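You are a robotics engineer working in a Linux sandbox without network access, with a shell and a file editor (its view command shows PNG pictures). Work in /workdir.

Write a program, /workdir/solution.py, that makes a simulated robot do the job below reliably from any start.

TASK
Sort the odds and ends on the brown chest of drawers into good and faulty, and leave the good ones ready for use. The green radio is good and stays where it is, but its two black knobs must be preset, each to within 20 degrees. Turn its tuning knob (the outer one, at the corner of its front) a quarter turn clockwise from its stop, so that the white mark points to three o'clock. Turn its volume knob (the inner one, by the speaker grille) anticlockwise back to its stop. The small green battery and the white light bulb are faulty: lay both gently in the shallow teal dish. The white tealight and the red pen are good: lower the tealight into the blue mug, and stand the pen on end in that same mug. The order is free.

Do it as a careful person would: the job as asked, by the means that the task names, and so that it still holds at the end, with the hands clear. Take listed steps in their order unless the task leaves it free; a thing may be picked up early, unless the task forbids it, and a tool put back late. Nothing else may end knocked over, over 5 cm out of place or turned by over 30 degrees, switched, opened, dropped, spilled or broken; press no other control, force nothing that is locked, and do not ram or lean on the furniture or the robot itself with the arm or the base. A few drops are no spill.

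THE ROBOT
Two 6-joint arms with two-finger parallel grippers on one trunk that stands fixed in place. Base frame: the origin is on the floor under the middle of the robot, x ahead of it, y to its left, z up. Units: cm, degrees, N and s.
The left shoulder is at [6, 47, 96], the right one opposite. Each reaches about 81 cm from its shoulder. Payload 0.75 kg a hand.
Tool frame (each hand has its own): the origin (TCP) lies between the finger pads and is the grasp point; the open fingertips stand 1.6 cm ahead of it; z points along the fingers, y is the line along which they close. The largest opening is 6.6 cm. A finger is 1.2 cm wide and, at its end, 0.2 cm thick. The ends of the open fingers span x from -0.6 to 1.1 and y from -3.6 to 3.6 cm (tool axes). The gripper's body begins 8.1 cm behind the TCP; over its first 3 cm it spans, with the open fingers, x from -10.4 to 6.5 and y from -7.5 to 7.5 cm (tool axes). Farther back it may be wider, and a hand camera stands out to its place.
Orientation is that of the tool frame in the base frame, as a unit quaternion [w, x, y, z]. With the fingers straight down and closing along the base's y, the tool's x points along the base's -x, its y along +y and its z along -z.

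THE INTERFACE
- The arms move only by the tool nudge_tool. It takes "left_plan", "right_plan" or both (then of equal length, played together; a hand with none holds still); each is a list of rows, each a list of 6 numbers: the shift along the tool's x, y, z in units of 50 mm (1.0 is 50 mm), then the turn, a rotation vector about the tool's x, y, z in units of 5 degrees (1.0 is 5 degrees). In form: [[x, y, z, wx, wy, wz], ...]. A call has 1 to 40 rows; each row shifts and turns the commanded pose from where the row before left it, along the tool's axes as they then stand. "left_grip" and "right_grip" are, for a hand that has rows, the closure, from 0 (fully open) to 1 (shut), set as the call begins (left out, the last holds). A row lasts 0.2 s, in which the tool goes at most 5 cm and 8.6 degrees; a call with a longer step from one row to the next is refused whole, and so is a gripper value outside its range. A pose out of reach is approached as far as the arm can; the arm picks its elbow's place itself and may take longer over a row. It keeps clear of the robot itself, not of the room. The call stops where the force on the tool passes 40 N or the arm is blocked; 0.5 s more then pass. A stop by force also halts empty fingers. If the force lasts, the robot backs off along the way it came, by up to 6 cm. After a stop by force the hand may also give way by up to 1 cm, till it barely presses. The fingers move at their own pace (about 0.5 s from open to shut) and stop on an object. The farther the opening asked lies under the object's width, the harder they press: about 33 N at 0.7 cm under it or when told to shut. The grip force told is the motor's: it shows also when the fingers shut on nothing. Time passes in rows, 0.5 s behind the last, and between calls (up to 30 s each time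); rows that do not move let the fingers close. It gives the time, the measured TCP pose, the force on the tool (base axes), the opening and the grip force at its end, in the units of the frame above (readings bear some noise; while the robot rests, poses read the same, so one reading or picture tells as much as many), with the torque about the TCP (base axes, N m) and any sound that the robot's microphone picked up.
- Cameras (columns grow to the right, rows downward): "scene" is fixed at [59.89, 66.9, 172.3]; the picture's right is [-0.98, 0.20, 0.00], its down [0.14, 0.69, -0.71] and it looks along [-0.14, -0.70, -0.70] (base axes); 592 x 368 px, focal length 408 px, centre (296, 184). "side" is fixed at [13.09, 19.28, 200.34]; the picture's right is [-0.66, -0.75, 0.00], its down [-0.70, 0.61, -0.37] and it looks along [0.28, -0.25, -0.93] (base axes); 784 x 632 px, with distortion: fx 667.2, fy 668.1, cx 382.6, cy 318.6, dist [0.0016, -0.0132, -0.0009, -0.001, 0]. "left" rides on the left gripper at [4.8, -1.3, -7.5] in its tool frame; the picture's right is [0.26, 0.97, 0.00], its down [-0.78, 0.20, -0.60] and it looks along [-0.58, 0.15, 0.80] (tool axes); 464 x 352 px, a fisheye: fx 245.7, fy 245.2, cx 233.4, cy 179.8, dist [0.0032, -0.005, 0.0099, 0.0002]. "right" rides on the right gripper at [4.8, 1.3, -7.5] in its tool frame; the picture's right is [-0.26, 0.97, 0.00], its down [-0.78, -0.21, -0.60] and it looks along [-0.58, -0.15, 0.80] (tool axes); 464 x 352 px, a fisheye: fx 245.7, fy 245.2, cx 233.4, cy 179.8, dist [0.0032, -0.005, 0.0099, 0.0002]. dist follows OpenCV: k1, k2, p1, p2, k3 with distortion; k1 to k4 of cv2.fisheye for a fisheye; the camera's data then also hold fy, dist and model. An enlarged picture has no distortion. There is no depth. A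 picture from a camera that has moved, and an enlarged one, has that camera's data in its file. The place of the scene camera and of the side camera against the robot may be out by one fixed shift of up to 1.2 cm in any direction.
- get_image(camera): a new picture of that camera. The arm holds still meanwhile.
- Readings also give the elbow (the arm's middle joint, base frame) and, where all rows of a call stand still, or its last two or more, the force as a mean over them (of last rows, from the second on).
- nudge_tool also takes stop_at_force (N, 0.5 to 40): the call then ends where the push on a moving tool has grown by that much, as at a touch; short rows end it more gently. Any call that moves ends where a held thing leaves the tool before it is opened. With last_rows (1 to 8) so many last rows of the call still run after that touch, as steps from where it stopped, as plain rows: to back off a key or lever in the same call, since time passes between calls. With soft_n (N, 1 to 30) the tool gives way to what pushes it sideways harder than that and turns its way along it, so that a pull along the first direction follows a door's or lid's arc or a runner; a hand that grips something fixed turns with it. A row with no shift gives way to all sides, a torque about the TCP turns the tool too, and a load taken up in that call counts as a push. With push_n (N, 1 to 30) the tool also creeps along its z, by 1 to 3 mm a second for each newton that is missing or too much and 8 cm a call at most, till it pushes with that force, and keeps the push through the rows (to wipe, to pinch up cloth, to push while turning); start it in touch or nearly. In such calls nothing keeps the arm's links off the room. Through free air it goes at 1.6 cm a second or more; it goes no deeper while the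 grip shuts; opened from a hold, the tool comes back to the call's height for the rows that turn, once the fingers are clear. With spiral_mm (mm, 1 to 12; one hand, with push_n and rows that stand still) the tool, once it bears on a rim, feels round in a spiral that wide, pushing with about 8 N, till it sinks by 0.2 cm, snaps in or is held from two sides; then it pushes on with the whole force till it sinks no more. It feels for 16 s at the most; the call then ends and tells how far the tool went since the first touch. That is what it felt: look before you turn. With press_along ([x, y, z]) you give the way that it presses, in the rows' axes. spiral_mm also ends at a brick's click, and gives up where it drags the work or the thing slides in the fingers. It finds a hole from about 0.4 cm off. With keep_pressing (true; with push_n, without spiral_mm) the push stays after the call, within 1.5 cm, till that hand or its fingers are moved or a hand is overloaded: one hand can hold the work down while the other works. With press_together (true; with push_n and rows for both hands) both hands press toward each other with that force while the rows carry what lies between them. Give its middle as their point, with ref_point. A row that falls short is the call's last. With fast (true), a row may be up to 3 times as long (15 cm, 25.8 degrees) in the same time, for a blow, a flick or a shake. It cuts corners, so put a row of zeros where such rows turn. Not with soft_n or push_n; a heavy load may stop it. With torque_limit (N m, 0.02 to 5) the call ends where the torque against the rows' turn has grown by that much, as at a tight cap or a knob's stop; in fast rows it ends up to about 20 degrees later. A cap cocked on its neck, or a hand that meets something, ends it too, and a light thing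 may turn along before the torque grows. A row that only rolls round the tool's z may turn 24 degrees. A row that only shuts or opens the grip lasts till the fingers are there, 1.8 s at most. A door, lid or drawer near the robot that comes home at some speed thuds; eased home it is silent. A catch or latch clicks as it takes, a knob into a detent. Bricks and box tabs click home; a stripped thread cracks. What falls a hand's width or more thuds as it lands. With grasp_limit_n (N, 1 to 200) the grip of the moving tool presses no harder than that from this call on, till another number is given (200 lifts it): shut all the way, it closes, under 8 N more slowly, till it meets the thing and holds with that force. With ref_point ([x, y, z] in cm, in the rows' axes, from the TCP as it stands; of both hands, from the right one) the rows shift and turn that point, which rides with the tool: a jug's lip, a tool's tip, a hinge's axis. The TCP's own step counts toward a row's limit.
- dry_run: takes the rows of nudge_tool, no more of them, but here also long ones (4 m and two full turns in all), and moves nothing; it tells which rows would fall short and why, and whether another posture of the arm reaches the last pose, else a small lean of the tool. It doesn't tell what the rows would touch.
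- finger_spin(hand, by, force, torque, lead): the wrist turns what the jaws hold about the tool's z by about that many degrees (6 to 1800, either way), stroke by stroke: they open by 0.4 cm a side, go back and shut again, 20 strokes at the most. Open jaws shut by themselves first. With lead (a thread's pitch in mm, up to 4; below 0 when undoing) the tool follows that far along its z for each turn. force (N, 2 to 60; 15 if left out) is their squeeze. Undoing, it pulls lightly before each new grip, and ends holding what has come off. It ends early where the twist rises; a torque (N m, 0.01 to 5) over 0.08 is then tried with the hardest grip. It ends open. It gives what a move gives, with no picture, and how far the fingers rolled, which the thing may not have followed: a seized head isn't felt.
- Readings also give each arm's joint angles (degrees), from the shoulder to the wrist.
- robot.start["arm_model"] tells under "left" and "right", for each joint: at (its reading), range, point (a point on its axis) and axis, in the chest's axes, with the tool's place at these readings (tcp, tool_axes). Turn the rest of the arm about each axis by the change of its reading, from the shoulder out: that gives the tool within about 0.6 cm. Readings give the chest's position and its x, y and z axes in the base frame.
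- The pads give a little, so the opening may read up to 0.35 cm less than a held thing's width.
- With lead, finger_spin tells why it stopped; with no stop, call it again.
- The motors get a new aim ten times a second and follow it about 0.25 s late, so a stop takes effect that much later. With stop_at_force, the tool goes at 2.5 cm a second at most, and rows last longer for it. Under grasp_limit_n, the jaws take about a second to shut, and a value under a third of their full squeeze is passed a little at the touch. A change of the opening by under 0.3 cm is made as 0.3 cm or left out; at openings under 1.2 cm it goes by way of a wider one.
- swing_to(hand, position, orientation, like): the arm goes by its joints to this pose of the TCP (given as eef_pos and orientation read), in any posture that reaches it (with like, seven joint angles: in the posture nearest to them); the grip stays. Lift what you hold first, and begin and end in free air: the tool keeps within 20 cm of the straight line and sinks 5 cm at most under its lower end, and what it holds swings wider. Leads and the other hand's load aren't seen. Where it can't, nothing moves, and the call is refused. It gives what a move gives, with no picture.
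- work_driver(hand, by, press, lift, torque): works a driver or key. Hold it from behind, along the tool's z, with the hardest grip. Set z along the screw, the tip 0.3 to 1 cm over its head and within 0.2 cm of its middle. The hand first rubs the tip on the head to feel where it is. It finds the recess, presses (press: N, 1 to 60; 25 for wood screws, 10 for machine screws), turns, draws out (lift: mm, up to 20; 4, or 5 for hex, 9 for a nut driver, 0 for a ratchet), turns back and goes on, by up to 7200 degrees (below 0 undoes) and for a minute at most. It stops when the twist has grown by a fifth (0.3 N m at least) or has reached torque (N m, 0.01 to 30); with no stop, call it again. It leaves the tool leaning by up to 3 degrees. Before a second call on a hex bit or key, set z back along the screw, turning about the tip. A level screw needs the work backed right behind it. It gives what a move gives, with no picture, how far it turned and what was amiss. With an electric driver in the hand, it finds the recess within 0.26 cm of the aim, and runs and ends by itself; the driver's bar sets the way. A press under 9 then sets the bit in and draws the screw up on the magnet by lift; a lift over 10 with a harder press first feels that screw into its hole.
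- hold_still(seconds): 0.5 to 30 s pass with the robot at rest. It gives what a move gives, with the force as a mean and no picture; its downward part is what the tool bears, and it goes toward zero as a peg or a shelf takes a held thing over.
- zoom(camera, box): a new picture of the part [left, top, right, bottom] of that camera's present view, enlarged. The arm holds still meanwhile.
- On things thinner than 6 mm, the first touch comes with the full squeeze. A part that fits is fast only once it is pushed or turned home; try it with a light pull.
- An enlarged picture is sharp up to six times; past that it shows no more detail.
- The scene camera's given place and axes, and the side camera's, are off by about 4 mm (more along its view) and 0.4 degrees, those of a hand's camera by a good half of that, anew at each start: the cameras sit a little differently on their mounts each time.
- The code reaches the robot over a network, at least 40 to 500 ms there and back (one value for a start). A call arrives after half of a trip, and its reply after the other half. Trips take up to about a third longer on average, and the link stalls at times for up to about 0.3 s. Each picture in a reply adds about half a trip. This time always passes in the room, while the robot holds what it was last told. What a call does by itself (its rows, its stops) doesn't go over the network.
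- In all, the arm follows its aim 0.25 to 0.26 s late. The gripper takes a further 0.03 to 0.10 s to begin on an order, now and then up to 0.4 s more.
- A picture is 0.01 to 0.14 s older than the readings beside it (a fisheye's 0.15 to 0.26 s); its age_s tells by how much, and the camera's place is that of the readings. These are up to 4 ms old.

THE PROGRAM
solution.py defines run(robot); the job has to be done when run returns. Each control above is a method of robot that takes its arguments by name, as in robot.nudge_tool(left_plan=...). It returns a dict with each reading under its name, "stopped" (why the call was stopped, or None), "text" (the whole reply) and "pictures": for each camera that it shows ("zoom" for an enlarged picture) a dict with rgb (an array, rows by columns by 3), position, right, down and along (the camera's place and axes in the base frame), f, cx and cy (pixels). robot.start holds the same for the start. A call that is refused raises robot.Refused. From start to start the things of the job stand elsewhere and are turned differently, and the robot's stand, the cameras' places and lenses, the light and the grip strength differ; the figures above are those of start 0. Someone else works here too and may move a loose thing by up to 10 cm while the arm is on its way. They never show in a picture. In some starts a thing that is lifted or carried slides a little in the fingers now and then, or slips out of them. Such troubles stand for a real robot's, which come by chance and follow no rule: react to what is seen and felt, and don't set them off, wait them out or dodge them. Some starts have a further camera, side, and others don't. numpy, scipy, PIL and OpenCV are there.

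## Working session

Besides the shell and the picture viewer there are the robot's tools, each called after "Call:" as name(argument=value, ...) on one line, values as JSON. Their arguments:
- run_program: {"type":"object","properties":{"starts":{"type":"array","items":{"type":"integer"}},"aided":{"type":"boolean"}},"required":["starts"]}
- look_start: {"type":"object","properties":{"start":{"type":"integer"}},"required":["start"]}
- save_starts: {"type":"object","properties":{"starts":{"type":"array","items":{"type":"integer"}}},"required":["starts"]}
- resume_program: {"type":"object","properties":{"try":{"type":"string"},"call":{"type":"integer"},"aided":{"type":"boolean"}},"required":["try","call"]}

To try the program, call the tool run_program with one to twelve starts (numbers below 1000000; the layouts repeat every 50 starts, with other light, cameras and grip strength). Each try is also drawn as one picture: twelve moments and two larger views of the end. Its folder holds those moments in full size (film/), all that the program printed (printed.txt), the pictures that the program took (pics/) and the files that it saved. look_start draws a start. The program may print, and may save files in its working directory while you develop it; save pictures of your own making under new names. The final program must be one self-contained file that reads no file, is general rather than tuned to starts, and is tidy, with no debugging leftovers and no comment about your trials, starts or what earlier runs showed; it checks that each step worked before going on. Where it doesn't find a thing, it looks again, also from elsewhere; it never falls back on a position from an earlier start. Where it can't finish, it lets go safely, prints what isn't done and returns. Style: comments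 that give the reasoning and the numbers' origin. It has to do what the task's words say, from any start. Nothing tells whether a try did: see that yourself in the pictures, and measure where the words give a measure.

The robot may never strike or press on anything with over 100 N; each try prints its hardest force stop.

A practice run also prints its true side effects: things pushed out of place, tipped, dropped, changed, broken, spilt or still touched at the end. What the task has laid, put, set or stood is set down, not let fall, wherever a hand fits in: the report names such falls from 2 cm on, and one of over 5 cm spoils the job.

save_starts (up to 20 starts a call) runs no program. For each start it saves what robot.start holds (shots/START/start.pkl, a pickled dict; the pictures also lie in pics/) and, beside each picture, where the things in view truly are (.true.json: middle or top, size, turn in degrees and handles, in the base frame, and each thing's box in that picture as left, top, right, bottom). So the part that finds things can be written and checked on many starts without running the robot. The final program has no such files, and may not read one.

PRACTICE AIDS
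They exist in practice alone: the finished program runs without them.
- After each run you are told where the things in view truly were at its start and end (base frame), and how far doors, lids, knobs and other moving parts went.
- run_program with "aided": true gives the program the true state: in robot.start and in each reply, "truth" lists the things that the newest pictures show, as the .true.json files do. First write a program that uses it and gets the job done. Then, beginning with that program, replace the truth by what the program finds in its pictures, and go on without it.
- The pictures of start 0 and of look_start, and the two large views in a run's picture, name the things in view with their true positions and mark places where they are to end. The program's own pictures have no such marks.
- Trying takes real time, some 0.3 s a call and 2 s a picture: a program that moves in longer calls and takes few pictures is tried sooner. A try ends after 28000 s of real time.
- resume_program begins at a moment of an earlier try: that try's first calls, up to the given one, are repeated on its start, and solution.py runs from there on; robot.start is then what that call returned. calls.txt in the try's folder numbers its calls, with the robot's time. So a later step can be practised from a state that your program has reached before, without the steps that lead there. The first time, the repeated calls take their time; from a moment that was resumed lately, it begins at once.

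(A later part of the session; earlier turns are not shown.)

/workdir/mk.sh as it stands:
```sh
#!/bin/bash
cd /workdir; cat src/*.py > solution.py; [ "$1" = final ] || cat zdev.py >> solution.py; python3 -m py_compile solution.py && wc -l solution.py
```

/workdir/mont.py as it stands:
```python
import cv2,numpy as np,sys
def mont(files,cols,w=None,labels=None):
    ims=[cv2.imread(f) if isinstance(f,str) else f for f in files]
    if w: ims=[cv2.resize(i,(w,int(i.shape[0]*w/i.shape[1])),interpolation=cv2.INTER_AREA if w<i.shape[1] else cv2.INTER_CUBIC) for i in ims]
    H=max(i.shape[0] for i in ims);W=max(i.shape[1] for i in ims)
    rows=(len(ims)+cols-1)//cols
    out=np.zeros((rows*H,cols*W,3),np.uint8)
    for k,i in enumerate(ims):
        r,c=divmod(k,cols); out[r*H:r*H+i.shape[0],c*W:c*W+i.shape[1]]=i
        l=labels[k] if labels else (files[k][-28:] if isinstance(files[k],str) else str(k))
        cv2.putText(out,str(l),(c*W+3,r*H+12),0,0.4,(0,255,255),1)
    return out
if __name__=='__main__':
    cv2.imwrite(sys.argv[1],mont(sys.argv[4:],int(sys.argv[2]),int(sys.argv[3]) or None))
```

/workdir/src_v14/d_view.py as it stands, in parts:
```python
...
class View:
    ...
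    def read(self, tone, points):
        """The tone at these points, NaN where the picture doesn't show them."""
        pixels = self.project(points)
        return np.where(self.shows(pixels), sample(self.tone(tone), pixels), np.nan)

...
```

Call:
run_program(starts=[30,31,32,33,34,35,36,37,38,39], aided=false)

```text
start 30: the program ran to its end; ended at 419 s after 196 calls; force stops 0; side effects: none; picture: runs/028_start30/film.png
truly, at the start (base frame, cm): radio tuning knob middle [53.1, -7.9, 91.6], turned to 0.0 degrees (shut 0.0, open 270.0); radio volume knob middle [53.1, -3.2, 91.6], turned to 90.0 degrees (shut 0.0, open 270.0); aa battery middle [40.4, -5.3, 86.7], turned -159.0 degrees; teal dish middle [56.5, -29.3, 87.6], turned -69.0 degrees; light bulb middle [37.9, -18.9, 88.9], turned 60.0 degrees; tealight middle [35.7, 11.5, 86.8], turned 121.0 degrees; mug middle [50.9, 32.5, 90.7], turned 112.0 degrees; pen middle [29.0, 5.7, 86.5], turned -84.0 degrees; mug top [51.6, 30.8, 86.7], turned 112.0 degrees; coaster middle [36.0, 31.0, 86.3], turned 0.0 degrees; radio middle [58.2, 2.0, 95.6], turned -90.0 degrees; teaspoon middle [40.0, -58.0, 80.7], turned 10.0 degrees; lid middle [62.0, -80.0, 90.7], turned -90.0 degrees
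truly, at the end (base frame, cm): radio tuning knob middle [53.1, -7.8, 91.6], turned to 89.9 degrees (shut 0.0, open 270.0); radio volume knob middle [53.1, -3.2, 91.6], turned to 0.0 degrees (shut 0.0, open 270.0); aa battery middle [56.4, -32.8, 87.3], turned 180.0 degrees; teal dish middle [56.5, -29.3, 87.6], turned -70.0 degrees; light bulb middle [56.0, -28.4, 89.5], turned 29.0 degrees; tealight middle [52.3, 31.5, 88.6], turned 164.0 degrees; mug middle [51.0, 32.4, 90.7], turned 114.0 degrees; pen middle [50.5, 29.0, 93.4], turned 40.0 degrees; mug top [51.7, 30.8, 86.7], turned 114.0 degrees; coaster middle [36.0, 31.0, 86.3], turned 0.0 degrees; teaspoon middle [40.0, -58.0, 80.7], turned 10.0 degrees
truly, parts that move: radio tuning knob turns from 0 (shut) to 270 (open) degrees: 0 at the start, 0 to 93.5 on the way, 89.9 at the end; radio volume knob turns from 0 (shut) to 270 (open) degrees: 90 at the start, -0 to 90.8 on the way, 0 at the end; top chest drawer slides from 0 (shut) to 333 (open) mm: 0 at the start, 0 to 0 on the way, 0 at the end; dial turns from 0 (shut) to 355 (open) degrees: 0 at the start, 0 to 0 on the way, 0 at the end; second chest drawer slides from 0 (shut) to 333 (open) mm: 0 at the start, 0 to 0 on the way, 0 at the end
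All done.

start 31: the program ran to its end; ended at 429 s after 202 calls; force stops 0; side effects: none; picture: runs/028_start31/film.png
truly, at the start (base frame, cm): radio tuning knob middle [53.1, -7.9, 91.6], turned to 0.0 degrees (shut 0.0, open 270.0); radio volume knob middle [53.1, -3.2, 91.6], turned to 90.0 degrees (shut 0.0, open 270.0); aa battery middle [31.8, -11.6, 86.7], turned -56.0 degrees; teal dish middle [49.8, -30.7, 87.6], turned -103.0 degrees; light bulb middle [31.5, -24.3, 88.9], turned 125.0 degrees; tealight middle [30.3, -2.9, 86.8], turned -120.0 degrees; mug middle [53.6, 24.7, 90.7], turned 156.0 degrees; pen middle [45.5, 7.8, 86.5], turned 140.0 degrees; mug top [55.2, 24.0, 86.7], turned 156.0 degrees; radio middle [58.2, 2.0, 95.6], turned -90.0 degrees; coaster middle [36.0, 31.0, 86.3], turned 0.0 degrees; top chest drawer middle [42.9, -2.0, 73.2], slid to 0.0 (shut 0.0, open 33.3)
truly, at the end (base frame, cm): radio tuning knob middle [53.1, -7.8, 91.6], turned to 90.0 degrees (shut 0.0, open 270.0); radio volume knob middle [53.1, -3.1, 91.6], turned to 0.0 degrees (shut 0.0, open 270.0); aa battery middle [51.7, -28.4, 87.3], turned 150.0 degrees; teal dish middle [49.8, -30.7, 87.6], turned -103.0 degrees; light bulb middle [49.8, -31.5, 89.5], turned 179.0 degrees; tealight middle [55.3, 23.6, 87.5], turned -91.0 degrees; mug middle [53.6, 24.7, 90.7], turned 156.0 degrees; pen middle [55.2, 26.8, 93.8], turned 91.0 degrees; mug top [55.2, 24.0, 86.7], turned 156.0 degrees; coaster middle [36.0, 31.0, 86.3], turned 0.0 degrees; teaspoon middle [40.0, -58.0, 80.7], turned 10.0 degrees
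truly, parts that move: radio tuning knob turns from 0 (shut) to 270 (open) degrees: 0 at the start, 0 to 90.9 on the way, 90 at the end; radio volume knob turns from 0 (shut) to 270 (open) degrees: 90 at the start, -0 to 90 on the way, 0 at the end; top chest drawer slides from 0 (shut) to 333 (open) mm: 0 at the start, 0 to 0 on the way, 0 at the end; dial turns from 0 (shut) to 355 (open) degrees: 0 at the start, 0 to 0 on the way, 0 at the end
All done.

start 32: the program ran to its end; ended at 430 s after 189 calls; force stops 0; side effects: none; picture: runs/028_start32/film.png
truly, at the start (base frame, cm): radio tuning knob middle [53.1, 2.1, 91.6], turned to 0.0 degrees (shut 0.0, open 270.0); radio volume knob middle [53.1, 6.8, 91.6], turned to 90.0 degrees (shut 0.0, open 270.0); aa battery middle [35.2, -1.1, 86.7], turned 106.0 degrees; teal dish middle [54.4, -17.4, 87.6], turned 127.0 degrees; light bulb middle [33.5, -28.0, 88.9], turned -23.0 degrees; tealight middle [43.4, 5.2, 86.8], turned 28.0 degrees; mug middle [47.8, 27.9, 90.7], turned -90.0 degrees; pen middle [34.5, 24.5, 86.5], turned 33.0 degrees; mug top [47.8, 29.7, 86.7], turned -90.0 degrees; radio middle [58.2, 12.0, 95.6], turned -90.0 degrees; coaster middle [36.0, 41.0, 86.3], turned 0.0 degrees; top chest drawer middle [42.9, 8.0, 73.2], slid to 0.0 (shut 0.0, open 33.3)
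truly, at the end (base frame, cm): radio tuning knob middle [53.1, 2.1, 91.6], turned to 90.0 degrees (shut 0.0, open 270.0); radio volume knob middle [53.1, 6.7, 91.6], turned to 0.0 degrees (shut 0.0, open 270.0); aa battery middle [53.4, -20.1, 87.3], turned -16.0 degrees; teal dish middle [54.4, -17.4, 87.6], turned 127.0 degrees; light bulb middle [55.7, -16.3, 89.5], turned 134.0 degrees; tealight middle [48.2, 29.9, 87.5], turned 29.0 degrees; mug middle [47.8, 27.9, 90.7], turned -90.0 degrees; pen middle [46.8, 30.0, 92.6], turned -57.0 degrees; mug top [47.8, 29.7, 86.7], turned -90.0 degrees; coaster middle [36.0, 41.0, 86.3], turned 0.0 degrees; teaspoon middle [40.0, -48.0, 80.7], turned 10.0 degrees; dial middle [62.0, -47.0, 84.8], turned to 0.0 degrees (shut 0.0, open 355.0)
truly, parts that move: radio tuning knob turns from 0 (shut) to 270 (open) degrees: 0 at the start, 0 to 90 on the way, 90 at the end; radio volume knob turns from 0 (shut) to 270 (open) degrees: 90 at the start, -0 to 90.6 on the way, 0 at the end; top chest drawer slides from 0 (shut) to 333 (open) mm: 0 at the start, 0 to 0 on the way, 0 at the end; dial turns from 0 (shut) to 355 (open) degrees: 0 at the start, 0 to 0 on the way, 0 at the end; second chest drawer slides from 0 (shut) to 333 (open) mm: 0 at the start, 0 to 0 on the way, 0 at the end
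All done.

start 33: the program ran to its end; ended at 466 s after 199 calls; force stops 0; side effects: none; picture: runs/028_start33/film.png
truly, at the start (base frame, cm): radio tuning knob middle [53.1, -2.9, 91.6], turned to 0.0 degrees (shut 0.0, open 270.0); radio volume knob middle [53.1, 1.8, 91.6], turned to 90.0 degrees (shut 0.0, open 270.0); aa battery middle [31.2, -10.5, 86.7], turned -115.0 degrees; teal dish middle [49.9, -21.9, 87.6], turned 180.0 degrees; light bulb middle [32.3, -31.3, 88.9], turned 155.0 degrees; tealight middle [37.6, -0.5, 86.8], turned -80.0 degrees; mug middle [55.5, 32.6, 90.7], turned 159.0 degrees; pen middle [34.2, 18.3, 86.5], turned -9.0 degrees; mug top [57.2, 31.9, 86.7], turned 159.0 degrees; coaster middle [36.0, 36.0, 86.3], turned 0.0 degrees; radio middle [58.2, 7.0, 95.6], turned -90.0 degrees; top chest drawer middle [42.9, 3.0, 73.2], slid to 0.0 (shut 0.0, open 33.3)
truly, at the end (base frame, cm): radio tuning knob middle [52.8, -2.9, 91.6], turned to 89.8 degrees (shut 0.0, open 270.0); radio volume knob middle [52.9, 1.8, 91.6], turned to 0.2 degrees (shut 0.0, open 270.0); aa battery middle [49.9, -25.0, 87.3], turned -179.0 degrees; teal dish middle [49.9, -21.9, 87.6], turned 180.0 degrees; light bulb middle [50.5, -21.4, 89.5], turned 148.0 degrees; tealight middle [57.9, 32.2, 87.5], turned -75.0 degrees; mug middle [55.6, 32.5, 90.7], turned 159.0 degrees; pen middle [55.4, 30.0, 93.7], turned 42.0 degrees; mug top [57.2, 31.9, 86.7], turned 159.0 degrees; coaster middle [36.0, 36.0, 86.3], turned 0.0 degrees; teaspoon middle [40.0, -53.0, 80.7], turned 10.0 degrees
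truly, parts that move: radio tuning knob turns from 0 (shut) to 270 (open) degrees: 0 at the start, 0 to 89.8 on the way, 89.8 at the end; radio volume knob turns from 0 (shut) to 270 (open) degrees: 90 at the start, 0.2 to 93.5 on the way, 0.2 at the end; top chest drawer slides from 0 (shut) to 333 (open) mm: 0 at the start, 0 to 0 on the way, 0 at the end; dial turns from 0 (shut) to 355 (open) degrees: 0 at the start, 0 to 0 on the way, 0 at the end; second chest drawer slides from 0 (shut) to 333 (open) mm: 0 at the start, 0 to 0 on the way, 0 at the end
All done.

start 34: the program ran to its end; ended at 407 s after 189 calls; force stops 0; side effects: none; picture: runs/028_start34/film.png
truly, at the start (base frame, cm): radio tuning knob middle [53.1, -12.9, 91.6], turned to 0.0 degrees (shut 0.0, open 270.0); radio volume knob middle [53.1, -8.2, 91.6], turned to 90.0 degrees (shut 0.0, open 270.0); aa battery middle [45.5, -24.5, 86.7], turned -9.0 degrees; teal dish middle [61.6, -30.9, 87.6], turned 103.0 degrees; light bulb middle [32.7, -33.2, 88.9], turned 40.0 degrees; tealight middle [29.9, -1.0, 86.8], turned 98.0 degrees; mug middle [52.4, 25.2, 90.7], turned 27.0 degrees; pen middle [41.7, -3.3, 86.5], turned -62.0 degrees; mug top [50.8, 24.4, 86.7], turned 27.0 degrees; coaster middle [36.0, 26.0, 86.3], turned 0.0 degrees; radio middle [58.2, -3.0, 95.6], turned -90.0 degrees
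truly, at the end (base frame, cm): radio tuning knob middle [53.1, -12.9, 91.6], turned to 90.2 degrees (shut 0.0, open 270.0); radio volume knob middle [53.1, -8.2, 91.6], turned to 0.2 degrees (shut 0.0, open 270.0); aa battery middle [58.8, -31.4, 87.3], turned 90.0 degrees; teal dish middle [61.6, -30.9, 87.6], turned 103.0 degrees; light bulb middle [62.3, -30.4, 89.5], turned -61.0 degrees; tealight middle [50.3, 24.1, 87.5], turned 142.0 degrees; mug middle [52.4, 25.1, 90.7], turned 25.0 degrees; pen middle [52.8, 26.2, 93.7], turned -129.0 degrees; mug top [50.8, 24.3, 86.7], turned 25.0 degrees; coaster middle [36.0, 26.0, 86.3], turned 0.0 degrees; teaspoon middle [40.0, -63.0, 80.7], turned 10.0 degrees
truly, parts that move: radio tuning knob turns from 0 (shut) to 270 (open) degrees: 0 at the start, 0 to 90.7 on the way, 90.2 at the end; radio volume knob turns from 0 (shut) to 270 (open) degrees: 90 at the start, 0.2 to 91.4 on the way, 0.2 at the end; top chest drawer slides from 0 (shut) to 333 (open) mm: 0 at the start, 0 to 0 on the way, 0 at the end; dial turns from 0 (shut) to 355 (open) degrees: 0 at the start, 0 to 0 on the way, 0 at the end; second chest drawer slides from 0 (shut) to 333 (open) mm: 0 at the start, 0 to 0 on the way, 0 at the end
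All done.

start 35: the program ran to its end; ended at 449 s after 208 calls; force stops 0; side effects: none; picture: runs/028_start35/film.png
truly, at the start (base frame, cm): radio tuning knob middle [53.1, -2.9, 91.6], turned to 0.0 degrees (shut 0.0, open 270.0); radio volume knob middle [53.1, 1.8, 91.6], turned to 90.0 degrees (shut 0.0, open 270.0); aa battery middle [35.2, -2.3, 86.7], turned -62.0 degrees; teal dish middle [62.9, -24.8, 87.6], turned 102.0 degrees; light bulb middle [34.2, -24.7, 88.9], turned 157.0 degrees; tealight middle [36.3, 6.8, 86.8], turned -86.0 degrees; mug middle [55.2, 35.5, 90.7], turned -68.0 degrees; pen middle [45.4, 13.2, 86.5], turned 75.0 degrees; mug top [54.5, 37.2, 86.7], turned -68.0 degrees; coaster middle [36.0, 36.0, 86.3], turned 0.0 degrees; radio middle [58.2, 7.0, 95.6], turned -90.0 degrees
truly, at the end (base frame, cm): radio tuning knob middle [53.0, -2.9, 91.6], turned to 89.9 degrees (shut 0.0, open 270.0); radio volume knob middle [53.0, 1.8, 91.6], turned to 0.0 degrees (shut 0.0, open 270.0); aa battery middle [62.3, -22.0, 87.3], turned -166.0 degrees; teal dish middle [62.9, -24.8, 87.6], turned 102.0 degrees; light bulb middle [63.5, -25.3, 89.5], turned -136.0 degrees; tealight middle [54.9, 37.3, 87.5], turned -85.0 degrees; mug middle [55.1, 35.5, 90.7], turned -68.0 degrees; pen middle [51.6, 36.7, 93.7], turned 175.0 degrees; mug top [54.5, 37.2, 86.7], turned -68.0 degrees; coaster middle [36.0, 36.0, 86.3], turned 0.0 degrees; teaspoon middle [40.0, -53.0, 80.7], turned 10.0 degrees; dial middle [62.0, -52.0, 84.8], turned to 0.0 degrees (shut 0.0, open 355.0)
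truly, parts that move: radio tuning knob turns from 0 (shut) to 270 (open) degrees: 0 at the start, 0 to 91.8 on the way, 89.9 at the end; radio volume knob turns from 0 (shut) to 270 (open) degrees: 90 at the start, 0 to 93.4 on the way, 0 at the end; dial turns from 0 (shut) to 355 (open) degrees: 0 at the start, 0 to 0 on the way, 0 at the end; top chest drawer slides from 0 (shut) to 333 (open) mm: 0 at the start, 0 to 0 on the way, 0 at the end; second chest drawer slides from 0 (shut) to 333 (open) mm: 0 at the start, 0 to 0 on the way, 0 at the end
Trouble: the pen has been moved.
All done.

start 36: the program ran to its end; ended at 447 s after 201 calls; force stops 0; side effects: none; picture: runs/028_start36/film.png
truly, at the start (base frame, cm): radio tuning knob middle [53.1, -7.9, 91.6], turned to 0.0 degrees (shut 0.0, open 270.0); radio volume knob middle [53.1, -3.2, 91.6], turned to 90.0 degrees (shut 0.0, open 270.0); aa battery middle [41.2, -1.9, 86.7], turned -85.0 degrees; teal dish middle [56.0, -29.2, 87.6], turned -156.0 degrees; light bulb middle [40.5, -33.0, 88.9], turned -86.0 degrees; tealight middle [31.4, 10.0, 86.8], turned -73.0 degrees; mug middle [48.8, 23.1, 90.7], turned -3.0 degrees; pen middle [44.6, 5.8, 86.5], turned 168.0 degrees; mug top [47.0, 23.2, 86.7], turned -3.0 degrees; coaster middle [36.0, 31.0, 86.3], turned 0.0 degrees; radio middle [58.2, 2.0, 95.6], turned -90.0 degrees; top chest drawer middle [42.9, -2.0, 73.2], slid to 0.0 (shut 0.0, open 33.3)
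truly, at the end (base frame, cm): radio tuning knob middle [53.1, -7.9, 91.6], turned to 89.9 degrees (shut 0.0, open 270.0); radio volume knob middle [53.1, -3.2, 91.6], turned to 0.0 degrees (shut 0.0, open 270.0); aa battery middle [54.6, -32.4, 87.3], turned 150.0 degrees; teal dish middle [56.0, -29.2, 87.6], turned -156.0 degrees; light bulb middle [56.6, -28.7, 89.5], turned 119.0 degrees; tealight middle [47.6, 23.8, 87.5], turned -67.0 degrees; mug middle [48.8, 23.1, 90.7], turned -3.0 degrees; pen middle [45.1, 21.2, 93.7], turned -133.0 degrees; mug top [47.0, 23.2, 86.7], turned -3.0 degrees; coaster middle [36.0, 31.0, 86.3], turned 0.0 degrees; teaspoon middle [40.0, -58.0, 80.7], turned 10.0 degrees
truly, parts that move: radio tuning knob turns from 0 (shut) to 270 (open) degrees: 0 at the start, 0 to 91.2 on the way, 89.9 at the end; radio volume knob turns from 0 (shut) to 270 (open) degrees: 90 at the start, 0 to 90.7 on the way, 0 at the end; top chest drawer slides from 0 (shut) to 333 (open) mm: 0 at the start, 0 to 0 on the way, 0 at the end; dial turns from 0 (shut) to 355 (open) degrees: 0 at the start, 0 to 0 on the way, 0 at the end; second chest drawer slides from 0 (shut) to 333 (open) mm: 0 at the start, 0 to 0 on the way, 0 at the end
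All done.

start 37: the program ran to its end; ended at 339 s after 165 calls; force stops 0; side effects: none; picture: runs/028_start37/film.png
truly, at the start (base frame, cm): radio tuning knob middle [53.1, 2.1, 91.6], turned to 0.0 degrees (shut 0.0, open 270.0); radio volume knob middle [53.1, 6.8, 91.6], turned to 90.0 degrees (shut 0.0, open 270.0); aa battery middle [31.4, -9.7, 86.7], turned -88.0 degrees; teal dish middle [54.8, -22.5, 87.6], turned 124.0 degrees; light bulb middle [35.3, -20.7, 88.9], turned -130.0 degrees; tealight middle [35.5, 9.0, 86.8], turned 130.0 degrees; mug middle [35.4, 29.1, 90.7], turned -10.0 degrees; pen middle [46.9, 16.2, 86.5], turned -53.0 degrees; mug top [33.6, 29.4, 86.7], turned -10.0 degrees; radio middle [58.2, 12.0, 95.6], turned -90.0 degrees; coaster middle [36.0, 41.0, 86.3], turned 0.0 degrees; top chest drawer middle [42.9, 8.0, 73.2], slid to 0.0 (shut 0.0, open 33.3)
truly, at the end (base frame, cm): radio tuning knob middle [52.9, 2.0, 91.6], turned to 90.1 degrees (shut 0.0, open 270.0); radio volume knob middle [52.9, 6.7, 91.6], turned to 0.0 degrees (shut 0.0, open 270.0); aa battery middle [55.0, -25.6, 87.3], turned 179.0 degrees; teal dish middle [54.8, -22.5, 87.6], turned 124.0 degrees; light bulb middle [55.5, -22.1, 89.5], turned 149.0 degrees; tealight middle [33.5, 29.3, 87.5], turned 134.0 degrees; mug middle [35.4, 29.1, 90.7], turned -10.0 degrees; pen middle [46.9, 16.2, 86.5], turned -53.0 degrees; mug top [33.6, 29.4, 86.7], turned -10.0 degrees; coaster middle [36.0, 41.0, 86.3], turned 0.0 degrees; teaspoon middle [40.0, -48.0, 80.7], turned 10.0 degrees
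truly, parts that move: radio tuning knob turns from 0 (shut) to 270 (open) degrees: 0 at the start, 0 to 90.2 on the way, 90.1 at the end; radio volume knob turns from 0 (shut) to 270 (open) degrees: 90 at the start, -0 to 90.4 on the way, 0 at the end; top chest drawer slides from 0 (shut) to 333 (open) mm: 0 at the start, 0 to 0 on the way, 0 at the end; dial turns from 0 (shut) to 355 (open) degrees: 0 at the start, 0 to 0 on the way, 0 at the end; second chest drawer slides from 0 (shut) to 333 (open) mm: 0 at the start, 0 to 0 on the way, 0 at the end
Trouble: no hand can take the pen.
Trouble: no hand can take the pen.
Trouble: no hand can take the pen.
Trouble: no hand can take the pen.
Trouble: no hand can take the pen.
Trouble: no hand can take the pen.
Trouble: no hand can take the pen.
Trouble: no hand can take the pen.
Not done: pen

start 38: the program ran to its end; ended at 472 s after 210 calls; force stops 0; side effects: none; picture: runs/028_start38/film.png
truly, at the start (base frame, cm): radio tuning knob middle [53.1, -2.9, 91.6], turned to 0.0 degrees (shut 0.0, open 270.0); radio volume knob middle [53.1, 1.8, 91.6], turned to 90.0 degrees (shut 0.0, open 270.0); aa battery middle [37.1, -0.5, 86.7], turned 69.0 degrees; teal dish middle [59.0, -23.1, 87.6], turned 20.0 degrees; light bulb middle [38.2, -14.1, 88.9], turned 65.0 degrees; tealight middle [47.5, 8.5, 86.8], turned -178.0 degrees; mug middle [53.8, 34.1, 90.7], turned 175.0 degrees; pen middle [46.4, 19.5, 86.5], turned -36.0 degrees; mug top [55.6, 33.9, 86.7], turned 175.0 degrees; coaster middle [36.0, 36.0, 86.3], turned 0.0 degrees; radio middle [58.2, 7.0, 95.6], turned -90.0 degrees
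truly, at the end (base frame, cm): radio tuning knob middle [53.2, -3.1, 91.6], turned to 90.1 degrees (shut 0.0, open 270.0); radio volume knob middle [53.2, 1.6, 91.6], turned to 0.1 degrees (shut 0.0, open 270.0); aa battery middle [58.6, -26.2, 87.3], turned -1.0 degrees; teal dish middle [59.0, -23.1, 87.6], turned 20.0 degrees; light bulb middle [58.4, -22.6, 89.5], turned 29.0 degrees; tealight middle [55.4, 33.3, 87.5], turned 79.0 degrees; mug middle [53.8, 34.1, 90.7], turned 175.0 degrees; pen middle [57.8, 35.7, 93.7], turned -134.0 degrees; mug top [55.6, 33.9, 86.7], turned 175.0 degrees; coaster middle [36.0, 36.0, 86.3], turned 0.0 degrees; teaspoon middle [40.0, -53.0, 80.7], turned 10.0 degrees
truly, parts that move: radio tuning knob turns from 0 (shut) to 270 (open) degrees: 0 at the start, 0 to 90.5 on the way, 90.1 at the end; radio volume knob turns from 0 (shut) to 270 (open) degrees: 90 at the start, -0 to 90 on the way, 0.1 at the end; dial turns from 0 (shut) to 355 (open) degrees: 0 at the start, 0 to 0 on the way, 0 at the end; top chest drawer slides from 0 (shut) to 333 (open) mm: 0 at the start, 0 to 0 on the way, 0 at the end
All done.

start 39: the program ran to its end; ended at 510 s after 206 calls; force stops 0; side effects: none; picture: runs/028_start39/film.png
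truly, at the start (base frame, cm): radio tuning knob middle [53.1, -7.9, 91.6], turned to 0.0 degrees (shut 0.0, open 270.0); radio volume knob middle [53.1, -3.2, 91.6], turned to 90.0 degrees (shut 0.0, open 270.0); aa battery middle [42.6, -10.7, 86.7], turned 39.0 degrees; teal dish middle [62.8, -27.4, 87.6], turned -16.0 degrees; light bulb middle [40.1, -20.4, 88.9], turned -121.0 degrees; tealight middle [31.3, 10.2, 86.8], turned -72.0 degrees; mug middle [50.0, 30.7, 90.7], turned 36.0 degrees; pen middle [43.2, 4.9, 86.5], turned -141.0 degrees; mug top [48.6, 29.6, 86.7], turned 36.0 degrees; coaster middle [36.0, 31.0, 86.3], turned 0.0 degrees; radio middle [58.2, 2.0, 95.6], turned -90.0 degrees; teaspoon middle [40.0, -58.0, 80.7], turned 10.0 degrees
truly, at the end (base frame, cm): radio tuning knob middle [53.1, -7.8, 91.6], turned to 89.8 degrees (shut 0.0, open 270.0); radio volume knob middle [53.1, -3.2, 91.6], turned to 0.0 degrees (shut 0.0, open 270.0); aa battery middle [60.1, -25.2, 87.3], turned 45.0 degrees; teal dish middle [62.8, -27.4, 87.6], turned -17.0 degrees; light bulb middle [63.6, -27.2, 89.5], turned -106.0 degrees; tealight middle [49.3, 29.0, 87.5], turned -71.0 degrees; mug middle [50.1, 30.7, 90.7], turned 36.0 degrees; pen middle [46.8, 31.5, 93.7], turned 133.0 degrees; mug top [48.6, 29.6, 86.7], turned 36.0 degrees; coaster middle [36.0, 31.0, 86.3], turned 0.0 degrees; teaspoon middle [40.0, -58.0, 80.7], turned 10.0 degrees
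truly, parts that move: radio tuning knob turns from 0 (shut) to 270 (open) degrees: 0 at the start, 0 to 89.8 on the way, 89.8 at the end; radio volume knob turns from 0 (shut) to 270 (open) degrees: 90 at the start, 0 to 90.3 on the way, 0 at the end; top chest drawer slides from 0 (shut) to 333 (open) mm: 0 at the start, 0 to 0 on the way, 0 at the end; dial turns from 0 (shut) to 355 (open) degrees: 0 at the start, 0 to 0 on the way, 0 at the end; second chest drawer slides from 0 (shut) to 333 (open) mm: 0 at the start, 0 to 0 on the way, 0 at the end
Trouble: the tealight isn't where it was.
All done.
```

```bash
cd /workdir; ls runs/028_start30 runs/028_start30/pics | tr '\n' ' '; echo; grep -n -i "heard\|sound" runs/028_start30/calls.txt | head; sed -n 1,5p runs/028_start30/calls.txt
```

```text
runs/028_start30: calls.txt film film.png pics printed.txt solution.py  runs/028_start30/pics: 000_left.json 000_left.png 000_right.json 000_right.png 000_scene.json 000_scene.png 000_side.json 000_side.png 005_scene.json 005_scene.png 006_side.json 006_side.png 008_left.json 008_left.png 011_left.json 011_left.png 013_left.json 013_left.png 017_right.json 017_right.png 020_right.json 020_right.png 022_right.json 022_right.png 025_right.json 025_right.png 027_right.json 027_right.png 039_right.json 039_right.png 042_right.json 042_right.png 046_right.json 046_right.png 055_right.json 055_right.png 058_right.json 058_right.png 060_right.json 060_right.png 068_right.json 068_right.png 070_right.json 070_right.png 075_right.json 075_right.png 084_right.json 084_right.png 088_left.json 088_left.png 094_left.json 094_left.png 102_left.json 102_left.png 105_left.json 105_left.png 108_left.json 108_left.png 110_left.json 110_left.png 120_left.json 120_left.png 122_left.json 122_left.png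 128_right.json 128_right.png 133_right.json 133_right.png 143_right.json 143_right.png 145_right.json 145_right.png 148_right.json 148_right.png 158_right.json 158_right.png 160_right.json 160_right.png 163_right.json 163_right.png 174_right.json 174_right.png 176_right.json 176_right.png 178_right.json 178_right.png 188_right.json 188_right.png 192_left.json 192_left.png 195_left.json 195_left.png 206_left.json 206_left.png 208_left.json 208_left.png 212_left.json 212_left.png 213_scene.json 213_scene.png 214_side.json 214_side.png 217_left.json 217_left.png 225_left.json 225_left.png 228_right.json 228_right.png 230_right.json 230_right.png 
1 7.0 s nudge_tool
2 12.7 s nudge_tool
3 12.8 s get_image
4 13.1 s get_image
5 17.2 s nudge_tool
```

View /workdir/runs/028_start37/film.png

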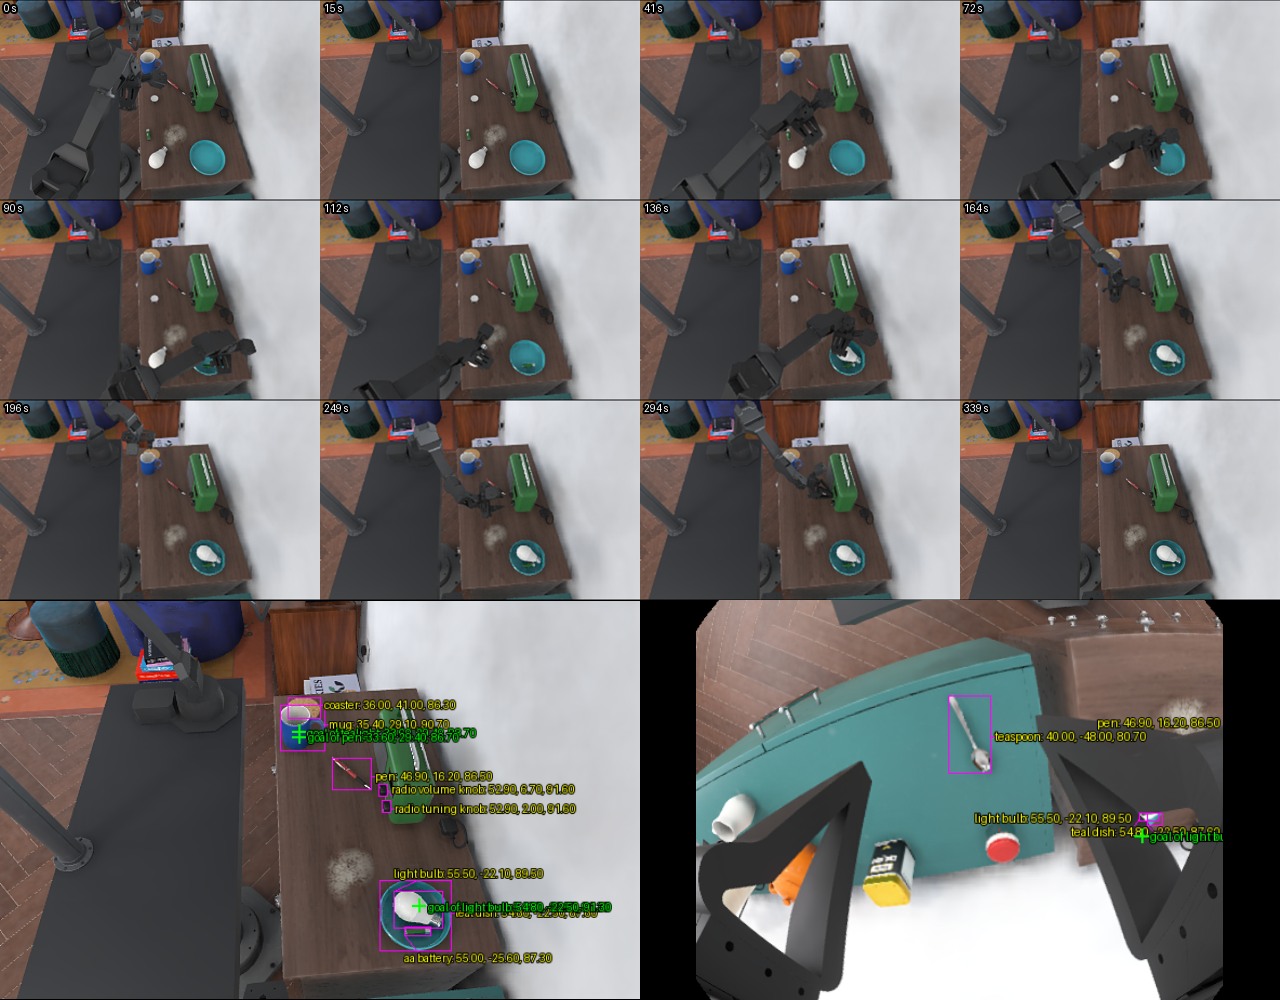

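```bash
cd /workdir; python3 - <<'E'
exec(open('dev.py').read())
ims=[cv2.imread(f'runs/028_start30/pics/{n}.png') for n in ['102_left','105_left','108_left','110_left','120_left','122_left','217_left','225_left']]
cv2.imwrite('v/o0.png',mont(ims,4,464))
E
sed -n 84,106p runs/028_start30/calls.txt | tr '\n' ';'; cat zres.py; cat zdev.py
```

```text
84 178.9 s nudge_tool;85 179.9 s nudge_tool;86 180.1 s get_image;87 182.2 s nudge_tool;88 182.3 s get_image;89 184.2 s nudge_tool;90 185.5 s nudge_tool;91 186.6 s nudge_tool;92 188.0 s nudge_tool;93 189.3 s nudge_tool;94 192.7 s nudge_tool;95 197.1 s nudge_tool;96 197.2 s get_image;97 203.8 s nudge_tool;98 203.9 s get_image;99 213.0 s nudge_tool;100 213.8 s nudge_tool;101 222.5 s nudge_tool;102 223.3 s nudge_tool;103 223.5 s get_image;104 225.8 s nudge_tool;105 227.0 s nudge_tool;106 228.1 s nudge_tool;
_run2 = run
def run(robot):
    st = dict(robot.hold_still(seconds=.5))
    st["pictures"] = {c: robot.get_image(camera=c)["pictures"][c] for c in ("scene", "side", "left", "right")}
    class R:
        start = st; Refused = robot.Refused
        def __getattr__(s, n): return getattr(robot, n)
    _run2(R())


# ======== development wrapper ========
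import pickle as _pickle, sys as _sys, time as _time, traceback as _tb
_LOG = []
def _strip(r):
    r = dict(r)
    r["pictures"] = {c: {k: v for k, v in p.items() if k != "rgb"} for c, p in r.get("pictures", {}).items()}
    return r
class _Proxy:
    def __init__(s, robot):
        s._r = robot; s.start = robot.start; s.Refused = robot.Refused
        _LOG.append(("start", {}, _strip(robot.start)))
    def __getattr__(s, name):
        def call(**k):
            try:
                r = getattr(s._r, name)(**k)
            except s.Refused as e:
                _LOG.append((name, k, str(e))); raise
            _LOG.append((name, k, _strip(r)))
            return r
        return call
_run = run
def _trace(cls, names):
    for n in names:
        def mk(f, n=n):
            def g(self, *a, **k):
                print("#%d %s %s" % (len(_LOG), n, [getattr(x, "hand", x) for x in a if not isinstance(x, (np.ndarray, tuple)) and not callable(x)]), flush=True)
                return f(self, *a, **k)
            return g
        setattr(cls, n, mk(getattr(cls, n)))
_trace(Job, ["transfer", "pick", "set_down", "release", "preset_knobs", "stroke", "recover", "seen_in_mug"])
def run(robot):
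    out = _sys.stdout; _sys.stdout = open("debug.txt", "w"); t = _time.process_time()
    try:
        _run(_Proxy(robot))
    except Exception:
        _tb.print_exc(file=_sys.stdout)
    finally:
        _pickle.dump(_LOG, open("log.pkl", "wb")); _sys.stdout.close(); _sys.stdout = out
    print("".join(l for l in open("debug.txt") if not l.startswith("#"))[-700:], len(_LOG), "calls, cpu %.0f" % (_time.process_time() - t))

_pim = pen_in_mug
def pen_in_mug(view, world):
    cells = np.arange(-MUG_BORE, MUG_BORE, 0.1); points = block(cells, cells, [MUG_H])
    points = world.place("mug") + points[length(points[:, :2]) < MUG_BORE]
    print("# area", np.sum(view.read("redness", points) > 1.55) * 0.01)
    return _pim(view, world)
```

View /workdir/v/o0.png

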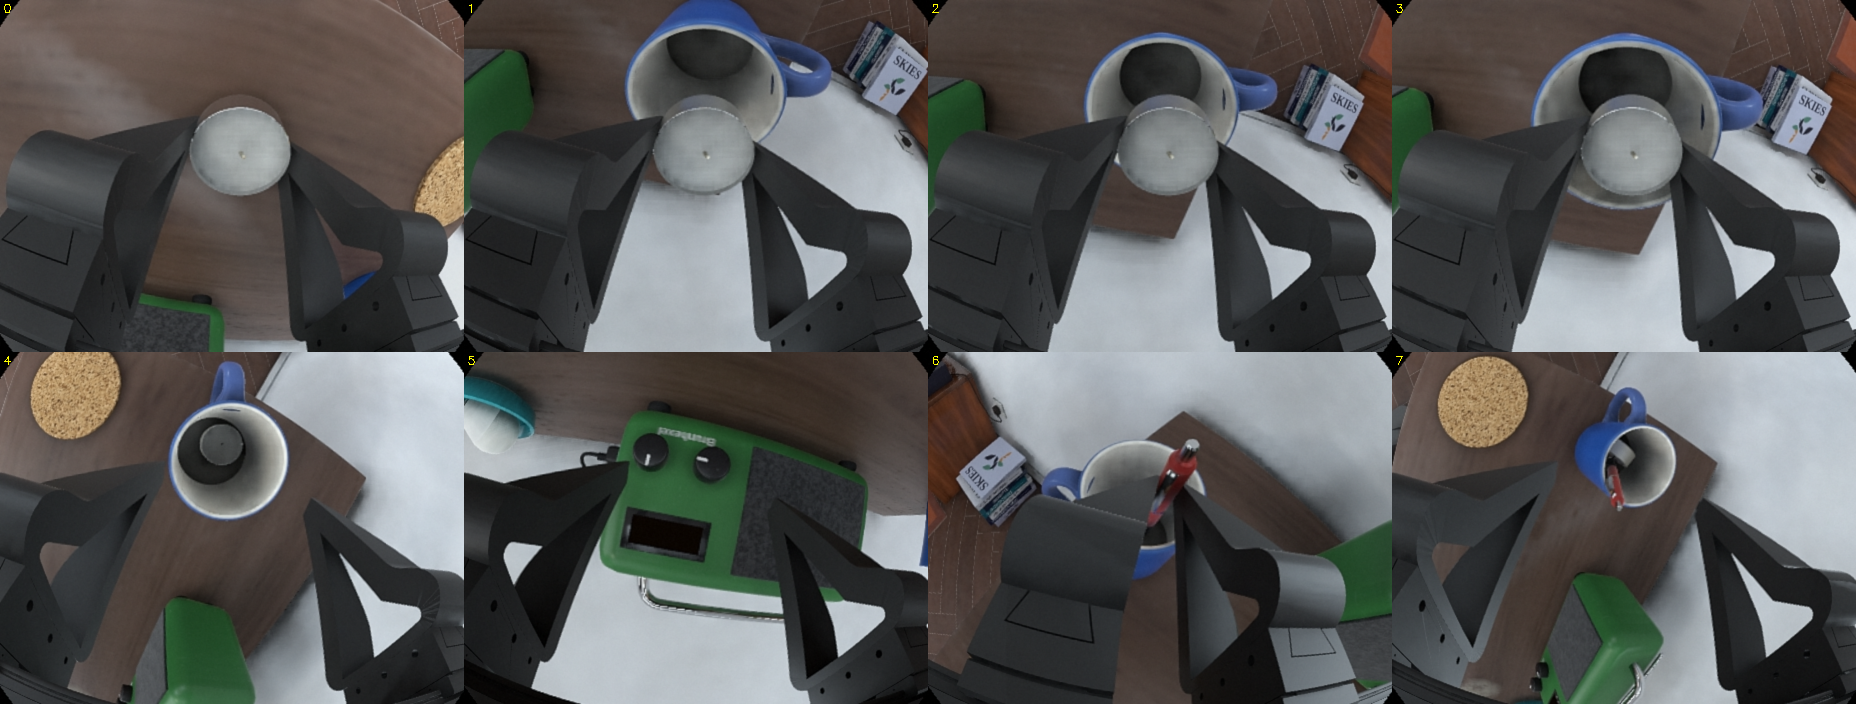

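```bash
cd /workdir; ./mk.sh
```

```text
1842 solution.py
```

Call:
run_program(starts=[30,37,32], aided=true)

```text
start 30: the program ran to its end; ended at 432 s after 209 calls; force stops 0; side effects: none; picture: runs/029_start30/film.png
truly, at the start (base frame, cm): radio tuning knob middle [53.1, -7.9, 91.6], turned to 0.0 degrees (shut 0.0, open 270.0); radio volume knob middle [53.1, -3.2, 91.6], turned to 90.0 degrees (shut 0.0, open 270.0); aa battery middle [40.4, -5.3, 86.7], turned -159.0 degrees; teal dish middle [56.5, -29.3, 87.6], turned -69.0 degrees; light bulb middle [37.9, -18.9, 88.9], turned 60.0 degrees; tealight middle [35.7, 11.5, 86.8], turned 121.0 degrees; mug middle [50.9, 32.5, 90.7], turned 112.0 degrees; pen middle [29.0, 5.7, 86.5], turned -84.0 degrees; mug top [51.6, 30.8, 86.7], turned 112.0 degrees; coaster middle [36.0, 31.0, 86.3], turned 0.0 degrees; radio middle [58.2, 2.0, 95.6], turned -90.0 degrees; teaspoon middle [40.0, -58.0, 80.7], turned 10.0 degrees; lid middle [62.0, -80.0, 90.7], turned -90.0 degrees
truly, at the end (base frame, cm): radio tuning knob middle [53.2, -7.9, 91.6], turned to 89.9 degrees (shut 0.0, open 270.0); radio volume knob middle [53.1, -3.2, 91.6], turned to 0.6 degrees (shut 0.0, open 270.0); aa battery middle [56.4, -25.9, 87.3], turned 179.0 degrees; teal dish middle [56.5, -29.3, 87.6], turned -70.0 degrees; light bulb middle [56.2, -30.1, 89.5], turned -16.0 degrees; tealight middle [51.9, 29.8, 87.5], turned 119.0 degrees; mug middle [51.0, 32.5, 90.7], turned 114.0 degrees; pen middle [52.0, 33.6, 93.7], turned -93.0 degrees; coaster middle [36.0, 31.0, 86.3], turned 0.0 degrees; teaspoon middle [40.0, -58.0, 80.7], turned 10.0 degrees
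truly, parts that move: radio tuning knob turns from 0 (shut) to 270 (open) degrees: 0 at the start, 0 to 94.2 on the way, 89.9 at the end; radio volume knob turns from 0 (shut) to 270 (open) degrees: 90 at the start, 0.6 to 91.4 on the way, 0.6 at the end; top chest drawer slides from 0 (shut) to 333 (open) mm: 0 at the start, 0 to 0 on the way, 0 at the end; dial turns from 0 (shut) to 355 (open) degrees: 0 at the start, 0 to 0 on the way, 0 at the end; second chest drawer slides from 0 (shut) to 333 (open) mm: 0 at the start, 0 to 0 on the way, 0 at the end
Trouble: the tealight has been moved.
All done.
 210 calls, cpu 23

start 37: the program ran to its end; ended at 333 s after 160 calls; force stops 0; side effects: none; picture: runs/029_start37/film.png
truly, at the start (base frame, cm): radio tuning knob middle [53.1, 2.1, 91.6], turned to 0.0 degrees (shut 0.0, open 270.0); radio volume knob middle [53.1, 6.8, 91.6], turned to 90.0 degrees (shut 0.0, open 270.0); aa battery middle [31.4, -9.7, 86.7], turned -88.0 degrees; teal dish middle [54.8, -22.5, 87.6], turned 124.0 degrees; light bulb middle [35.3, -20.7, 88.9], turned -130.0 degrees; tealight middle [35.5, 9.0, 86.8], turned 130.0 degrees; mug middle [35.4, 29.1, 90.7], turned -10.0 degrees; pen middle [46.9, 16.2, 86.5], turned -53.0 degrees; mug top [33.6, 29.4, 86.7], turned -10.0 degrees; radio middle [58.2, 12.0, 95.6], turned -90.0 degrees; coaster middle [36.0, 41.0, 86.3], turned 0.0 degrees; top chest drawer middle [42.9, 8.0, 73.2], slid to 0.0 (shut 0.0, open 33.3)
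truly, at the end (base frame, cm): radio tuning knob middle [53.1, 2.0, 91.6], turned to 90.0 degrees (shut 0.0, open 270.0); radio volume knob middle [53.1, 6.7, 91.6], turned to 0.0 degrees (shut 0.0, open 270.0); aa battery middle [53.4, -25.4, 87.3], turned 149.0 degrees; teal dish middle [54.8, -22.5, 87.6], turned 124.0 degrees; light bulb middle [55.6, -22.3, 89.5], turned 119.0 degrees; tealight middle [33.8, 29.3, 87.5], turned 134.0 degrees; mug middle [35.4, 29.1, 90.7], turned -10.0 degrees; pen middle [46.9, 16.2, 86.5], turned -53.0 degrees; mug top [33.6, 29.4, 86.7], turned -10.0 degrees; coaster middle [36.0, 41.0, 86.3], turned 0.0 degrees; teaspoon middle [40.0, -48.0, 80.7], turned 10.0 degrees; dial middle [62.0, -47.0, 84.8], turned to 0.0 degrees (shut 0.0, open 355.0)
truly, parts that move: radio tuning knob turns from 0 (shut) to 270 (open) degrees: 0 at the start, 0 to 90 on the way, 90 at the end; radio volume knob turns from 0 (shut) to 270 (open) degrees: 90 at the start, -0 to 90 on the way, 0 at the end; top chest drawer slides from 0 (shut) to 333 (open) mm: 0 at the start, 0 to 0 on the way, 0 at the end; dial turns from 0 (shut) to 355 (open) degrees: 0 at the start, 0 to 0 on the way, 0 at the end; second chest drawer slides from 0 (shut) to 333 (open) mm: 0 at the start, 0 to 0 on the way, 0 at the end
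Trouble: no hand can take the pen.
Trouble: no hand can take the pen.
Trouble: no hand can take the pen.
Trouble: no hand can take the pen.
Trouble: no hand can take the pen.
Trouble: no hand can take the pen.
Trouble: no hand can take the pen.
Trouble: no hand can take the pen.
Not done: pen
 161 calls, cpu 23

start 32: the program ran to its end; ended at 417 s after 184 calls; force stops 0; side effects: none; picture: runs/029_start32/film.png
truly, at the start (base frame, cm): radio tuning knob middle [53.1, 2.1, 91.6], turned to 0.0 degrees (shut 0.0, open 270.0); radio volume knob middle [53.1, 6.8, 91.6], turned to 90.0 degrees (shut 0.0, open 270.0); aa battery middle [35.2, -1.1, 86.7], turned 106.0 degrees; teal dish middle [54.4, -17.4, 87.6], turned 127.0 degrees; light bulb middle [33.5, -28.0, 88.9], turned -23.0 degrees; tealight middle [43.4, 5.2, 86.8], turned 28.0 degrees; mug middle [47.8, 27.9, 90.7], turned -90.0 degrees; pen middle [34.5, 24.5, 86.5], turned 33.0 degrees; mug top [47.8, 29.7, 86.7], turned -90.0 degrees; radio middle [58.2, 12.0, 95.6], turned -90.0 degrees; coaster middle [36.0, 41.0, 86.3], turned 0.0 degrees; top chest drawer middle [42.9, 8.0, 73.2], slid to 0.0 (shut 0.0, open 33.3)
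truly, at the end (base frame, cm): radio tuning knob middle [53.0, 2.1, 91.6], turned to 90.0 degrees (shut 0.0, open 270.0); radio volume knob middle [53.0, 6.8, 91.6], turned to 0.0 degrees (shut 0.0, open 270.0); aa battery middle [53.2, -20.1, 87.3], turned -15.0 degrees; teal dish middle [54.4, -17.4, 87.6], turned 127.0 degrees; light bulb middle [53.8, -16.6, 89.5], turned 14.0 degrees; tealight middle [47.7, 29.4, 87.5], turned 40.0 degrees; mug middle [47.8, 27.9, 90.7], turned -90.0 degrees; pen middle [49.7, 31.8, 93.7], turned -126.0 degrees; mug top [47.8, 29.7, 86.7], turned -90.0 degrees; coaster middle [36.0, 41.0, 86.3], turned 0.0 degrees; teaspoon middle [40.0, -48.0, 80.7], turned 10.0 degrees; dial middle [62.0, -47.0, 84.8], turned to 0.0 degrees (shut 0.0, open 355.0)
truly, parts that move: radio tuning knob turns from 0 (shut) to 270 (open) degrees: 0 at the start, 0 to 90 on the way, 90 at the end; radio volume knob turns from 0 (shut) to 270 (open) degrees: 90 at the start, -0 to 90.6 on the way, 0 at the end; top chest drawer slides from 0 (shut) to 333 (open) mm: 0 at the start, 0 to 0 on the way, 0 at the end; dial turns from 0 (shut) to 355 (open) degrees: 0 at the start, 0 to 0 on the way, 0 at the end; second chest drawer slides from 0 (shut) to 333 (open) mm: 0 at the start, 0 to 0 on the way, 0 at the end
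All done.
 185 calls, cpu 27
```

```bash
cd /workdir; sed -n 174,196p runs/028_start30/calls.txt | tr '\n' ';'; cat > solution.py <<'E'
def run(robot):
    for k,v in robot.start.items():
        if k.startswith('left') : print(k,v)
    r=robot.get_image(camera="left")
    for t in r["truth"]:
        if t["name"] in("pen","tealight","mug"):print(t)
E
```

```text
174 369.8 s get_image;175 373.4 s nudge_tool;176 374.4 s nudge_tool;177 375.5 s nudge_tool;178 375.6 s get_image;179 376.1 s get_image;180 376.3 s get_image;181 380.4 s nudge_tool;182 381.4 s nudge_tool;183 381.5 s get_image;184 383.8 s nudge_tool;185 386.1 s nudge_tool;186 387.5 s nudge_tool;187 389.0 s nudge_tool;188 392.9 s nudge_tool;189 396.9 s nudge_tool;190 397.0 s get_image;191 402.9 s nudge_tool;192 409.1 s nudge_tool;193 409.3 s get_image;194 412.2 s nudge_tool;195 412.3 s get_image;196 419.4 s nudge_tool;
```

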